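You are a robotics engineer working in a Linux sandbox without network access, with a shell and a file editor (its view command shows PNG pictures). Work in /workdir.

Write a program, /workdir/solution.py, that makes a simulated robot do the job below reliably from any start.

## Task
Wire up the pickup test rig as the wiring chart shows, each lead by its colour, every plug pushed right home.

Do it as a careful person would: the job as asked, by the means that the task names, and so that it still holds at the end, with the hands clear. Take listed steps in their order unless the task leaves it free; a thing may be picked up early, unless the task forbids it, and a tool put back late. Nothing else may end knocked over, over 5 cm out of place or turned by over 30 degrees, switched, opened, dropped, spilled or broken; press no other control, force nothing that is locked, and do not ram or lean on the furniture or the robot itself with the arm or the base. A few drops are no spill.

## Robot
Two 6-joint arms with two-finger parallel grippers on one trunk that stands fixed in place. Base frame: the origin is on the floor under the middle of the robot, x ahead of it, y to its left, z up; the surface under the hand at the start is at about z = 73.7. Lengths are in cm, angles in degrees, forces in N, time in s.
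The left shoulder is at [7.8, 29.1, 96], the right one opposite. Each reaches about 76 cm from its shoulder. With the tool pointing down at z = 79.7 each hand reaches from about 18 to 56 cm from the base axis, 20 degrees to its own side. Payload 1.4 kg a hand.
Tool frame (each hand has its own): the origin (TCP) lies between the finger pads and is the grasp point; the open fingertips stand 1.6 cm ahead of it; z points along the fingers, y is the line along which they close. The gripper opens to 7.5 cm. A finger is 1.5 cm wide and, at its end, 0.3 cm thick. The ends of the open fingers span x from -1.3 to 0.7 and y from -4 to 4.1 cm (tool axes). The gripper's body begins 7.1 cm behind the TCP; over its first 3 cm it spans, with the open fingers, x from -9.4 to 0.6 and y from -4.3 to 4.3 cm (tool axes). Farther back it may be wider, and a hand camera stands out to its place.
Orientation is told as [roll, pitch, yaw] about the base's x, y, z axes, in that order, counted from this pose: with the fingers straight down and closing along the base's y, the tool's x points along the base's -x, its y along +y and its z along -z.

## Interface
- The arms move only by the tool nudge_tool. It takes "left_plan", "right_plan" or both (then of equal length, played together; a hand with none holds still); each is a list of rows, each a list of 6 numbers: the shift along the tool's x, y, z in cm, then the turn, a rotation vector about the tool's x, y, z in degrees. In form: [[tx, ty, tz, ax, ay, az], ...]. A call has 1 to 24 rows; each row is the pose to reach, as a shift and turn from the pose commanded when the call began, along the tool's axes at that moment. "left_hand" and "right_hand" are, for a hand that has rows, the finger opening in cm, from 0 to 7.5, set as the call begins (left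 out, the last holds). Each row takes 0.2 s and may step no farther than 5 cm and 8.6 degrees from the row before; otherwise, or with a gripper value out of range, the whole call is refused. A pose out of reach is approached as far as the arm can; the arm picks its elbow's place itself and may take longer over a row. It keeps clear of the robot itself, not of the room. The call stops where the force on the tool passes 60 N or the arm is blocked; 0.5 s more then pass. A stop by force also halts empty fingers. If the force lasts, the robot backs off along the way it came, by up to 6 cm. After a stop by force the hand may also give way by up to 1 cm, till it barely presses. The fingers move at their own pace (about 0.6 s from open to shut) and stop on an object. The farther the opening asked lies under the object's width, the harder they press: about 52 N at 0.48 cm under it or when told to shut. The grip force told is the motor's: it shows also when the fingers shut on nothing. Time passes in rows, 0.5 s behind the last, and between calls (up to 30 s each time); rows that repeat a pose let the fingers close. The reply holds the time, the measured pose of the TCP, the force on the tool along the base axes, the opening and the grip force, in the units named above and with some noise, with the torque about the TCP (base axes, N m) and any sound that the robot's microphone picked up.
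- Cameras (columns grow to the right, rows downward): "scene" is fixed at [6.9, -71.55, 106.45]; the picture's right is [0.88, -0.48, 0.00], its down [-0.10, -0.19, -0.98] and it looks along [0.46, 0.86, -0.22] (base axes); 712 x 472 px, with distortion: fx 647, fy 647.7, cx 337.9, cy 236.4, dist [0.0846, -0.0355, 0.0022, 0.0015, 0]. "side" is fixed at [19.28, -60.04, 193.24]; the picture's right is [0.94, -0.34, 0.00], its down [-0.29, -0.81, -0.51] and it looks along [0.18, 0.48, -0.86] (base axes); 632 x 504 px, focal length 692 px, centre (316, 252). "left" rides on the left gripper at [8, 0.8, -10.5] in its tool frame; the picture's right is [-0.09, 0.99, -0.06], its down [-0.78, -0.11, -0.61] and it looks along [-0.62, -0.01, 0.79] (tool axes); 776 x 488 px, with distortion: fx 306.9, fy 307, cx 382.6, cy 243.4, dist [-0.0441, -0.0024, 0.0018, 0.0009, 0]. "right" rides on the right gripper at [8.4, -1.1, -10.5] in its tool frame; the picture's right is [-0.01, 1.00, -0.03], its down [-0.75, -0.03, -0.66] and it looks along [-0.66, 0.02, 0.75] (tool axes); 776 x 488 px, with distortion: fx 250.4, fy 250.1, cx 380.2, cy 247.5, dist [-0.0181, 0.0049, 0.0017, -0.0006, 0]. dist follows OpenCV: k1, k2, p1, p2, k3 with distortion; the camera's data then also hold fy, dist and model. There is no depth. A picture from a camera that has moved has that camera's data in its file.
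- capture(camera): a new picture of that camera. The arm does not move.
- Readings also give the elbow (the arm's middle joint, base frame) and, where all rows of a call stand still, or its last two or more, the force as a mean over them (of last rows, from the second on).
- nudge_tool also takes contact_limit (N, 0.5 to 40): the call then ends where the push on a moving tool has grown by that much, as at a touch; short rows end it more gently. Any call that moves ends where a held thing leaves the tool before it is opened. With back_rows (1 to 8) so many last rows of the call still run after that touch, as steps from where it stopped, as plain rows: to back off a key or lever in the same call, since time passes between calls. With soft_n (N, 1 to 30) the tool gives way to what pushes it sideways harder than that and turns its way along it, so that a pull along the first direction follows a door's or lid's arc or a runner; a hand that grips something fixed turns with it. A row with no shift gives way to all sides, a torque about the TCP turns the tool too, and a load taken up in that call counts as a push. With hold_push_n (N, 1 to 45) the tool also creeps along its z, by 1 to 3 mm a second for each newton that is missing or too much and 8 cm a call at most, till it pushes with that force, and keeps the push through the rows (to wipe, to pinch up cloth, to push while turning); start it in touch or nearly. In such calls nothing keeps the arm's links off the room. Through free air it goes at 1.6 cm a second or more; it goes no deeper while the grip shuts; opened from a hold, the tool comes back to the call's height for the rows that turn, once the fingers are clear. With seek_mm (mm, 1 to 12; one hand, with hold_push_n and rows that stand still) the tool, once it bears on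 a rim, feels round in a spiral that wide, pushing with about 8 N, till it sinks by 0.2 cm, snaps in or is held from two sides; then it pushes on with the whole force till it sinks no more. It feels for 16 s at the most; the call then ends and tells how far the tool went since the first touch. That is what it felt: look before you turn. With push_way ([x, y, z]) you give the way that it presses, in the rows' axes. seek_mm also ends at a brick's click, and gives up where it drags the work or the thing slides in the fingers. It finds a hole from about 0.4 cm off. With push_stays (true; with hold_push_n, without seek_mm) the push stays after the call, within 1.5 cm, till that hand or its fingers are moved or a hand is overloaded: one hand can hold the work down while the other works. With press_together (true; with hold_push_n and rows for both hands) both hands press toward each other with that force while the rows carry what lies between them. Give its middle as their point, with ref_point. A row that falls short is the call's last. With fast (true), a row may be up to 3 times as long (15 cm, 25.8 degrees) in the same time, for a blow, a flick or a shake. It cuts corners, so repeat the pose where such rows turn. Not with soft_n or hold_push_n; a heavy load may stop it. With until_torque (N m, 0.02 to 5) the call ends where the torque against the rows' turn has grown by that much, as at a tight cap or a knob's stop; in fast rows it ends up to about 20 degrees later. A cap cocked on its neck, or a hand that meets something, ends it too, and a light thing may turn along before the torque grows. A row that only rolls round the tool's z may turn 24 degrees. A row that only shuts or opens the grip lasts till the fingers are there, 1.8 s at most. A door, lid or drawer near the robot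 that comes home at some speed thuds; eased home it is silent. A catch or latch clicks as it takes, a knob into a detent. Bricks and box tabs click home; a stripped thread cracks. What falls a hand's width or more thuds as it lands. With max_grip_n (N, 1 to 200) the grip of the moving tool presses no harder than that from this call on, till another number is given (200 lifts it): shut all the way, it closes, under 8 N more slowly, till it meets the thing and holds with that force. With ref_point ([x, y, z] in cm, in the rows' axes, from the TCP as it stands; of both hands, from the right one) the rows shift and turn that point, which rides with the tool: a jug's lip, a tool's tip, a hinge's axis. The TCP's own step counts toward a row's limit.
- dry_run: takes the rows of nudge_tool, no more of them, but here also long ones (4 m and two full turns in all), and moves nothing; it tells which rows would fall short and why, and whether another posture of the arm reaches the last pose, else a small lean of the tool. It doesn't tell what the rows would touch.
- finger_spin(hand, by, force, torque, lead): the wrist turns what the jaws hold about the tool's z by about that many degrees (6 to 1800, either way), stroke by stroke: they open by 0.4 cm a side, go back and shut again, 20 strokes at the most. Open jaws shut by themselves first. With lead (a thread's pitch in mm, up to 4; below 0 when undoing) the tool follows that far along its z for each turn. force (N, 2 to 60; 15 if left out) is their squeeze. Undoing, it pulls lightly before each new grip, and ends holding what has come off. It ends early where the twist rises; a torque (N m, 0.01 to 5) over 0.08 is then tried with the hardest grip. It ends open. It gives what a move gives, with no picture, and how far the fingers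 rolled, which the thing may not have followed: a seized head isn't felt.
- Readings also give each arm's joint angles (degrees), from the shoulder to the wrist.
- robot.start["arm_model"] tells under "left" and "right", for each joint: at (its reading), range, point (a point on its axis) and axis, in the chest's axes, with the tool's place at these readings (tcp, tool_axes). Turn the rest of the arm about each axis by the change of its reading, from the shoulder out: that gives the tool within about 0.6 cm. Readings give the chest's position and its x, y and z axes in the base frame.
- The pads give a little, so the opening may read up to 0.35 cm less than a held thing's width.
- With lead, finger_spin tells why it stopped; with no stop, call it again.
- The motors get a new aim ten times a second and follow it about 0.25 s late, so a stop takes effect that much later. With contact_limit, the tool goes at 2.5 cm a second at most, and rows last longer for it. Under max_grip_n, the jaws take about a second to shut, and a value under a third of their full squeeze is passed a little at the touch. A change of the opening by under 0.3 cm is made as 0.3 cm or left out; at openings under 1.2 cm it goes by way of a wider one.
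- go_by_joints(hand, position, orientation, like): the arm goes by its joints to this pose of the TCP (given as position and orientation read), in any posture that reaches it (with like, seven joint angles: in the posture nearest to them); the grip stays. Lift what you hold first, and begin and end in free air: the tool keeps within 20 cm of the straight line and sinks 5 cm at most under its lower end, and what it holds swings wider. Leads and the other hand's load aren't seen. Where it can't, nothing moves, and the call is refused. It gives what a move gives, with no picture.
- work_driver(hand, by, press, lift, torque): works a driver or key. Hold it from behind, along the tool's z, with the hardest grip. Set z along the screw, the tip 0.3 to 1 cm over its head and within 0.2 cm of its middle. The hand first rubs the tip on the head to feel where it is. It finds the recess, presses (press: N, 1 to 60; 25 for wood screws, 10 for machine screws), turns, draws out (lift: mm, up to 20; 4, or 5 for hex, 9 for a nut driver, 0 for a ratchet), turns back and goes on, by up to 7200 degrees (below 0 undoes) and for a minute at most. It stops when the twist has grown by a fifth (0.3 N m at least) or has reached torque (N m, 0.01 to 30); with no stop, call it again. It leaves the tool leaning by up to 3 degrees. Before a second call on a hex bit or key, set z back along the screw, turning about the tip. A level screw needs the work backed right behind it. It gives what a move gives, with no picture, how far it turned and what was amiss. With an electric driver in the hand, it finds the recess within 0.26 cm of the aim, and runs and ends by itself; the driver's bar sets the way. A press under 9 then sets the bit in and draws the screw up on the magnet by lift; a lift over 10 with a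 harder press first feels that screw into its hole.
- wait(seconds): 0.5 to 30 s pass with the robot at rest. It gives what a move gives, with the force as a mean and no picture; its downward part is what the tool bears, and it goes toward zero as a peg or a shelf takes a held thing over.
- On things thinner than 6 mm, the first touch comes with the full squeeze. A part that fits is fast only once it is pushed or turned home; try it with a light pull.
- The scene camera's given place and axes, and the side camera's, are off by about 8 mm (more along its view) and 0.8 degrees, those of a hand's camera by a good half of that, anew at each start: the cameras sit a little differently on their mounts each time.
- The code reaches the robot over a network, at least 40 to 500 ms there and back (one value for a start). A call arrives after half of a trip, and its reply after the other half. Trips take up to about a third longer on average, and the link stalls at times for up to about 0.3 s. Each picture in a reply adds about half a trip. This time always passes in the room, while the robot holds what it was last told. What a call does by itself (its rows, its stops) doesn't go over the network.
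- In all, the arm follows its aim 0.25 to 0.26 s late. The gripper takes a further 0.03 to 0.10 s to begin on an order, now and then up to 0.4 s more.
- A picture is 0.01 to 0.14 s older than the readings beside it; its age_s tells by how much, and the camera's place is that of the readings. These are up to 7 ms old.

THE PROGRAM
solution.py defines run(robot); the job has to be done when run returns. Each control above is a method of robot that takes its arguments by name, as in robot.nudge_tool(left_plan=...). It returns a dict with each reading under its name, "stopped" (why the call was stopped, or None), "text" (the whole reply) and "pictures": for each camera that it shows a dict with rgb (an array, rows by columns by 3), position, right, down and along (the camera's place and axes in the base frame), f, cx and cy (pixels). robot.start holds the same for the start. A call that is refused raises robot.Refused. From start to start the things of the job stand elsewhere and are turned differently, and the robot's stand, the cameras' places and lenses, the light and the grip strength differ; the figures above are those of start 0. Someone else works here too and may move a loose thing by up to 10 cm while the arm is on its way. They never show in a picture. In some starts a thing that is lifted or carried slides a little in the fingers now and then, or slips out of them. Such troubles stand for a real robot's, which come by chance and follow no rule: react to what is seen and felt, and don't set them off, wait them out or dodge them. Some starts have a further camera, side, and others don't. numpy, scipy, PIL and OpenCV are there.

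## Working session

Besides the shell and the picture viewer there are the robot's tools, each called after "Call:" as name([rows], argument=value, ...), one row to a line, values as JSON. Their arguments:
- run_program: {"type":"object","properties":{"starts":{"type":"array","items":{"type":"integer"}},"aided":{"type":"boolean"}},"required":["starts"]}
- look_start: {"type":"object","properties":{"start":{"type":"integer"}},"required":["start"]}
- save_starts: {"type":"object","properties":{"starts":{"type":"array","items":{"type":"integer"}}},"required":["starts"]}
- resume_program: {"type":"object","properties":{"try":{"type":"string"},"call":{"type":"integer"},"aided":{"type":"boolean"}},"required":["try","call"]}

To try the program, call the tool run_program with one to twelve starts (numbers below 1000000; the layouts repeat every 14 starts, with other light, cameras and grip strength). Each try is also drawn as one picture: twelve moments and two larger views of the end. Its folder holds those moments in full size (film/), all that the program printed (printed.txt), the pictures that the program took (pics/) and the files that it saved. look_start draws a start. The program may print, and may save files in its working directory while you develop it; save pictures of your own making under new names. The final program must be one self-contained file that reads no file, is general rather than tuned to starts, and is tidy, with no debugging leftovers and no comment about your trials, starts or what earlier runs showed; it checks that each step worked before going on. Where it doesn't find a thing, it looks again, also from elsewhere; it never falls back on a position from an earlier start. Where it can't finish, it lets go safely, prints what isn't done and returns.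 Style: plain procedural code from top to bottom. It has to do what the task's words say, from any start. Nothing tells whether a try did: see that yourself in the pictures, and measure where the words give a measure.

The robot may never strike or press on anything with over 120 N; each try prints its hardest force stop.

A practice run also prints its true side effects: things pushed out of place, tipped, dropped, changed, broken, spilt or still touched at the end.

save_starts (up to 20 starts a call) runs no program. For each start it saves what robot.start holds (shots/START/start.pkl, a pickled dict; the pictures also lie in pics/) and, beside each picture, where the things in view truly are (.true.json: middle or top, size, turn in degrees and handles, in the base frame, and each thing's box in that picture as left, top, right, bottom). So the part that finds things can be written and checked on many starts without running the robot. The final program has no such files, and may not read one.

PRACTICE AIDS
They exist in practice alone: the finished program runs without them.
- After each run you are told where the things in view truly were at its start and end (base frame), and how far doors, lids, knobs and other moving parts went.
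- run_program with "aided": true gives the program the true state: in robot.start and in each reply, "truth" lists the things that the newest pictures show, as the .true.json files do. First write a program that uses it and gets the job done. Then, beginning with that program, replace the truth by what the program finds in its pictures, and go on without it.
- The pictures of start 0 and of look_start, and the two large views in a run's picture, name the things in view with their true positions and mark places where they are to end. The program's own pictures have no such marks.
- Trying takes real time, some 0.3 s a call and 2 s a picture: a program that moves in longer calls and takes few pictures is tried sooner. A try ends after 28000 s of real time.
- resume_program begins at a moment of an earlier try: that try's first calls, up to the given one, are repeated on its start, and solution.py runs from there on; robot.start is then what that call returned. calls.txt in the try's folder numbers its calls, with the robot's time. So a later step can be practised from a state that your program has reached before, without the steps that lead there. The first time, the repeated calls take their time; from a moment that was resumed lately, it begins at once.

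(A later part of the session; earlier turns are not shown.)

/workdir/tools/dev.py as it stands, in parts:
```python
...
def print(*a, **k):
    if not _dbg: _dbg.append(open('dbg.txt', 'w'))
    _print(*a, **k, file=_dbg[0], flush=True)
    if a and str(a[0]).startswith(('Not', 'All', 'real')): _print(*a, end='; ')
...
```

Call:
run_program(starts=[7020,7021,7022,7023])

```text
start 7020: the program ran to its end; ended at 2391 s after 1749 calls; force stops 0; side effects: none; picture: runs/043_start7020/film.png
truly, at the start (base frame, cm): red lead middle [26.5, 44.9, 75.4]; red jack plug middle [15.7, 46.6, 75.6], turned 74.0 degrees; red jack plug middle [18.5, 48.9, 75.5], turned 84.0 degrees; yellow lead middle [31.3, -15.3, 75.4]; yellow jack plug middle [33.1, -0.8, 75.5], turned -11.0 degrees; yellow jack plug middle [34.0, -2.7, 75.5], turned -2.0 degrees; green lead middle [24.3, -7.6, 75.2]; green jack plug middle [16.5, 6.1, 75.5], turned 2.0 degrees; green jack plug middle [20.4, 12.0, 75.5], turned 42.0 degrees; blue lead middle [32.7, 35.0, 75.8]; blue jack plug middle [18.7, 35.9, 75.7], turned 82.0 degrees; blue jack plug middle [25.5, 39.2, 75.7], turned 64.0 degrees; white lead middle [33.1, 25.9, 75.8]; white jack plug middle [23.1, 23.2, 75.7], turned 58.0 degrees; white jack plug middle [21.4, 32.5, 75.7], turned 73.0 degrees
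truly, at the end (base frame, cm): red lead middle [40.1, 22.1, 78.5]; red jack plug middle [44.2, 16.9, 79.2], turned 94.0 degrees; red jack plug middle [44.4, 28.9, 79.2], turned -91.0 degrees; yellow lead middle [38.5, 18.7, 77.2]; yellow jack plug middle [44.5, 34.9, 79.1], turned -87.0 degrees; yellow jack plug middle [44.1, 12.2, 79.2], turned -90.0 degrees; green lead middle [31.5, 18.5, 76.0]; green jack plug middle [44.6, 40.9, 79.2], turned -90.0 degrees; green jack plug middle [44.0, 7.5, 79.2], turned 89.0 degrees; blue lead middle [36.9, 1.1, 78.9]; blue jack plug middle [44.4, 1.6, 79.2], turned -91.0 degrees; blue jack plug middle [44.3, -8.4, 79.2], turned -91.0 degrees; white lead middle [34.2, -18.0, 77.6]; white jack plug middle [44.0, -24.1, 79.2], turned -90.0 degrees; white jack plug middle [44.2, -13.8, 79.2], turned -91.0 degrees; cream pickup box middle [26.9, 63.7, 76.7], turned -97.0 degrees
All ten plugs are home.

start 7021: the program ran to its end; ended at 1468 s after 1100 calls; force stops 0; side effects: none; picture: runs/043_start7021/film.png
truly, at the start (base frame, cm): red lead middle [30.4, 39.3, 74.0]; red jack plug middle [20.0, 43.7, 73.8], turned 60.0 degrees; red jack plug middle [24.2, 43.4, 73.8], turned 87.0 degrees; yellow lead middle [26.0, -12.1, 73.8]; yellow jack plug middle [28.2, 1.8, 73.8], turned -17.0 degrees; yellow jack plug middle [32.1, 0.5, 73.8], turned -17.0 degrees; green lead middle [23.1, -23.6, 73.5]; green jack plug middle [24.9, -5.5, 73.8], turned -10.0 degrees; green jack plug middle [28.9, -6.2, 73.8], turned -10.0 degrees; blue lead middle [36.7, 30.6, 74.2]; blue jack plug middle [26.3, 26.6, 74.0], turned 96.0 degrees; blue jack plug middle [26.4, 34.3, 74.0], turned 38.0 degrees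; white lead middle [38.5, 19.4, 74.3]; white jack plug middle [26.7, 12.8, 74.0], turned 105.0 degrees; white jack plug middle [30.0, 22.0, 74.0], turned -42.0 degrees
truly, at the end (base frame, cm): red lead middle [40.5, 16.8, 75.2]; red jack plug middle [48.1, 22.8, 77.4], turned -90.0 degrees; red jack plug middle [47.7, 10.8, 77.5], turned -91.0 degrees; yellow lead middle [40.6, 22.1, 75.7]; yellow jack plug middle [47.5, 6.1, 77.5], turned -92.0 degrees; yellow jack plug middle [48.4, 28.8, 77.5], turned -92.0 degrees; green lead middle [35.5, 17.7, 74.6]; green jack plug middle [47.3, 1.4, 77.5], turned -90.0 degrees; green jack plug middle [48.6, 34.8, 77.5], turned -87.0 degrees; blue lead middle [39.9, -7.4, 75.2]; blue jack plug middle [47.2, -14.5, 77.5], turned 88.0 degrees; blue jack plug middle [47.6, -4.5, 77.5], turned 87.0 degrees; white lead middle [37.7, -22.0, 75.8]; white jack plug middle [47.0, -19.9, 77.5], turned -91.0 degrees; white jack plug middle [46.6, -30.2, 77.5], turned -91.0 degrees; cream pickup box middle [29.9, 57.3, 75.1], turned -143.0 degrees
All ten plugs are home.

start 7022: the program ran to its end; ended at 1305 s after 969 calls; force stops 0; side effects: none; picture: runs/043_start7022/film.png
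truly, at the start (base frame, cm): red lead middle [36.3, 53.7, 75.4]; red jack plug middle [27.3, 50.2, 75.3], turned 99.0 degrees; red jack plug middle [26.3, 52.7, 75.3], turned 100.0 degrees; yellow lead middle [39.6, -4.0, 75.0]; yellow jack plug middle [29.6, 6.2, 75.3], turned 30.0 degrees; yellow jack plug middle [33.1, 8.1, 75.3], turned 34.0 degrees; green lead middle [27.2, -4.1, 75.0]; green jack plug middle [20.8, 13.0, 75.3], turned -150.0 degrees; green jack plug middle [18.5, 7.2, 75.3], turned -23.0 degrees; blue lead middle [35.2, 39.7, 76.2]; blue jack plug middle [30.9, 42.2, 75.5], turned -82.0 degrees; blue jack plug middle [24.2, 46.1, 75.4], turned -156.0 degrees; white lead middle [34.8, 26.4, 75.2]; white jack plug middle [23.1, 25.0, 75.4], turned 89.0 degrees; white jack plug middle [23.7, 31.0, 75.4], turned 79.0 degrees; cream pickup box middle [32.1, 66.5, 76.4], turned -68.0 degrees
truly, at the end (base frame, cm): red lead middle [41.6, 24.9, 76.6]; red jack plug middle [48.0, 19.2, 78.9], turned -95.0 degrees; red jack plug middle [49.1, 31.1, 78.9], turned -95.0 degrees; yellow lead middle [41.0, 25.3, 77.0]; yellow jack plug middle [49.6, 37.1, 78.9], turned -93.0 degrees; yellow jack plug middle [47.6, 14.5, 78.9], turned -95.0 degrees; green lead middle [37.4, 24.9, 76.5]; green jack plug middle [47.2, 9.8, 78.9], turned 83.0 degrees; green jack plug middle [50.1, 43.1, 78.9], turned -90.0 degrees; blue lead middle [40.4, -1.6, 77.1]; blue jack plug middle [46.4, -6.1, 78.9], turned -95.0 degrees; blue jack plug middle [47.2, 3.9, 78.9], turned 83.0 degrees; white lead middle [40.2, -13.7, 77.9]; white jack plug middle [45.9, -11.5, 78.9], turned -95.0 degrees; white jack plug middle [45.0, -21.7, 78.9], turned -93.0 degrees; cream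 pickup box middle [32.1, 66.5, 76.4], turned -68.0 degrees
All ten plugs are home.

start 7023: the program ran to its end; ended at 1248 s after 895 calls; force stops 0; side effects: none; picture: runs/043_start7023/film.png
truly, at the start (base frame, cm): red lead middle [29.2, 52.6, 74.3]; red jack plug middle [27.6, 44.7, 73.9], turned 145.0 degrees; red jack plug middle [19.9, 45.1, 73.9], turned 155.0 degrees; yellow lead middle [41.1, -16.2, 73.6]; yellow jack plug middle [30.7, -6.7, 73.9], turned 38.0 degrees; yellow jack plug middle [33.9, -4.3, 73.9], turned 38.0 degrees; green lead middle [22.4, -9.5, 73.8]; green jack plug middle [25.9, 9.1, 73.9], turned -179.0 degrees; green jack plug middle [24.8, 4.9, 73.9], turned -64.0 degrees; blue lead middle [32.1, 31.4, 74.0]; blue jack plug middle [20.4, 30.9, 74.0], turned 85.0 degrees; blue jack plug middle [22.5, 39.0, 74.0], turned 49.0 degrees; white lead middle [38.8, 29.4, 74.0]; white jack plug middle [26.8, 25.8, 74.0], turned 96.0 degrees; white jack plug middle [27.7, 31.9, 74.0], turned 93.0 degrees; teal pickup box middle [41.0, 63.8, 75.0], turned -51.0 degrees
truly, at the end (base frame, cm): red lead middle [39.6, 21.7, 75.6]; red jack plug middle [47.0, 16.7, 77.5], turned -90.0 degrees; red jack plug middle [47.0, 28.7, 77.5], turned -89.0 degrees; yellow lead middle [36.7, 22.6, 74.9]; yellow jack plug middle [47.0, 12.0, 77.5], turned -90.0 degrees; yellow jack plug middle [47.0, 34.7, 77.5], turned -89.0 degrees; green lead middle [33.7, 23.2, 74.7]; green jack plug middle [47.0, 7.3, 77.5], turned 80.0 degrees; green jack plug middle [47.0, 40.7, 77.5], turned -89.0 degrees; blue lead middle [42.2, -2.6, 75.7]; blue jack plug middle [47.5, -8.6, 77.5], turned -90.0 degrees; blue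 jack plug middle [47.5, 1.4, 77.5], turned 90.0 degrees; white lead middle [39.2, -16.4, 75.2]; white jack plug middle [47.5, -14.0, 77.5], turned -89.0 degrees; white jack plug middle [47.5, -24.3, 77.5], turned 90.0 degrees; cream pickup box middle [26.9, 64.8, 75.0], turned -37.0 degrees
All ten plugs are home.
```

View /workdir/runs/042_start7015/film.png

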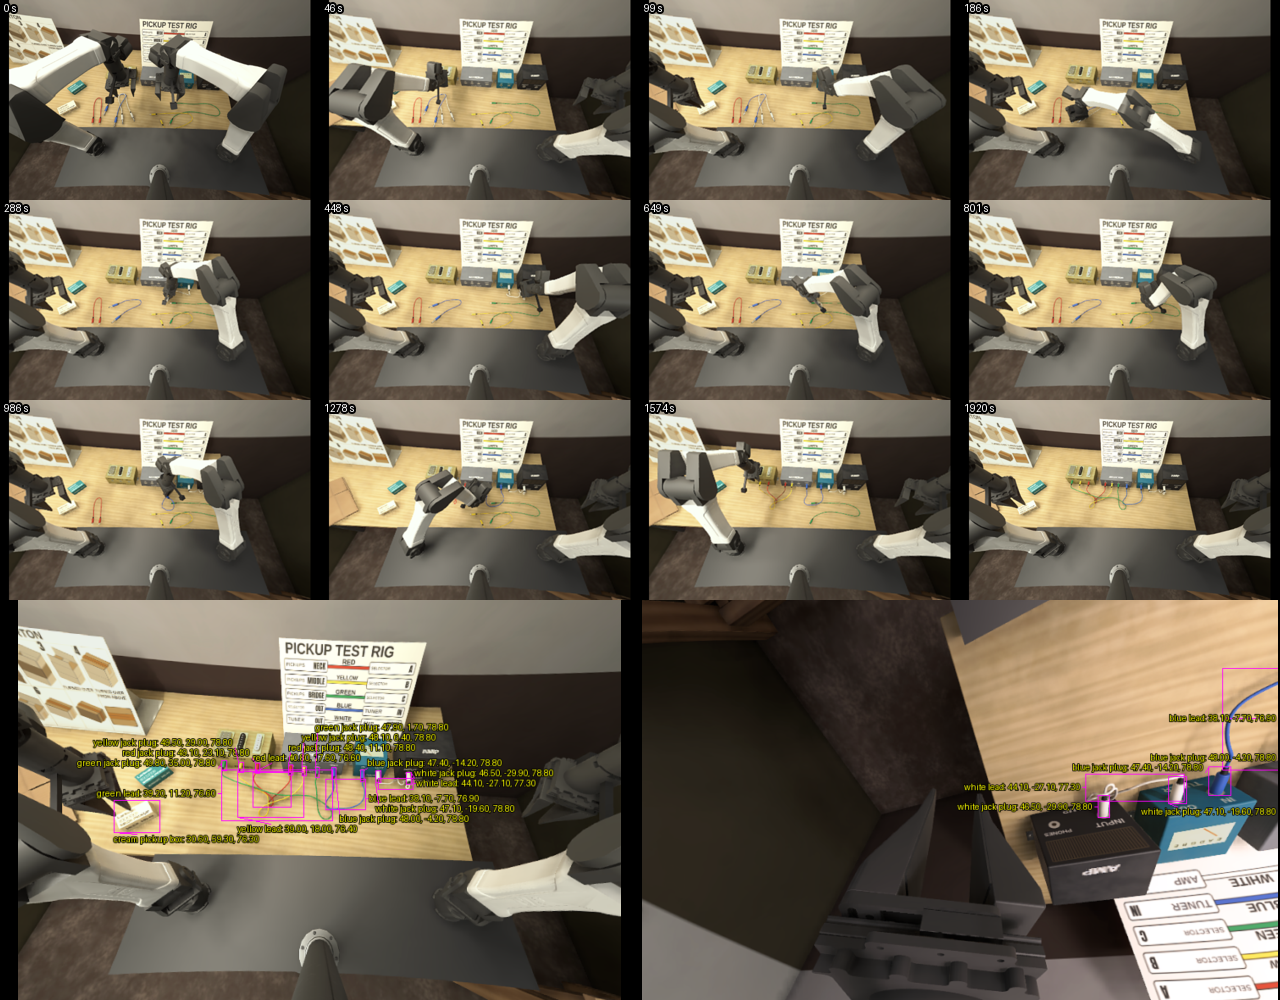

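```bash
cd /workdir; ls runs/042_start7015/film; python3 - <<'E'
import glob,cv2,numpy as np
T=[]
for r in sorted(glob.glob('runs/04[23]_start70*')):
    F=sorted(f for f in glob.glob(r+'/film/*') if f.split('/')[-1][0].isdigit())
    im=cv2.imread(F[-1]); h,w=im.shape[:2]
    c=cv2.resize(im[int(.04*h):int(.58*h),int(.24*w):int(.82*w)],(490,304),interpolation=cv2.INTER_CUBIC)
    cv2.putText(c,r[-4:],(4,16),0,.6,(0,255,255),2); T.append(c)
T+= [np.zeros_like(T[0])]*(16-len(T))
cv2.imwrite('view/ends.png',np.vstack([np.hstack(T[i:i+4]) for i in range(0,16,4)])); print(F[-1],h,w)
E
cmp solution.py exp/final_042.py && echo same; for r in runs/04[23]_start70*; do echo -n "${r: -4}:$(grep -c go_by_joints $r/calls.txt) "; done
```

```text
00_0s.png
01_46s.png
02_99s.png
03_186s.png
04_288s.png
05_448s.png
06_649s.png
07_801s.png
08_986s.png
09_1278s.png
10_1574s.png
11_1920s.png
runs/043_start7023/film/11_1248s.png 400 640
same
7010:3 7011:0 7012:0 7013:0 7014:0 7015:3 7016:0 7017:0 7018:1 7019:1 7020:0 7021:0 7022:0 7023:0 
```

View /workdir/view/ends.png

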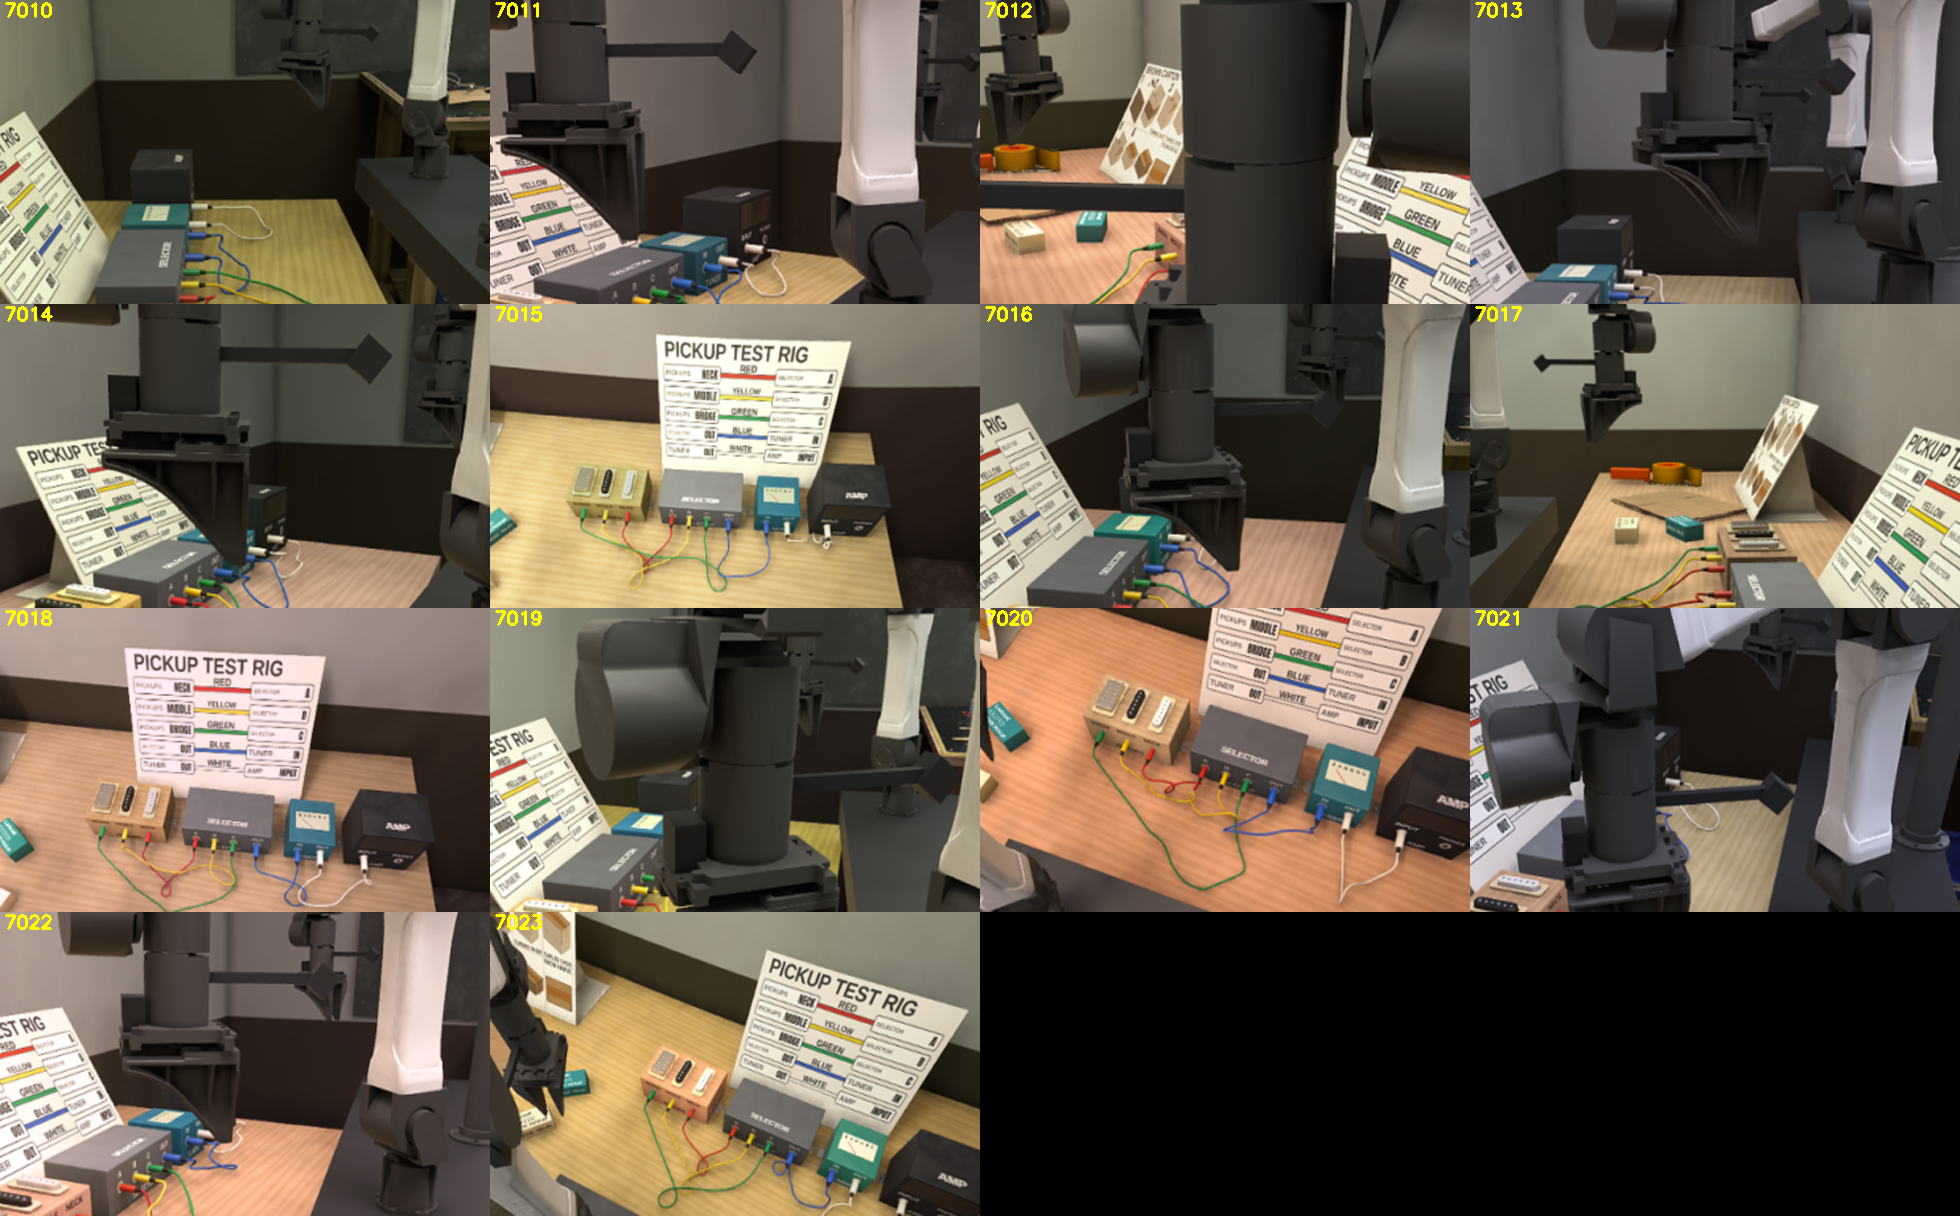

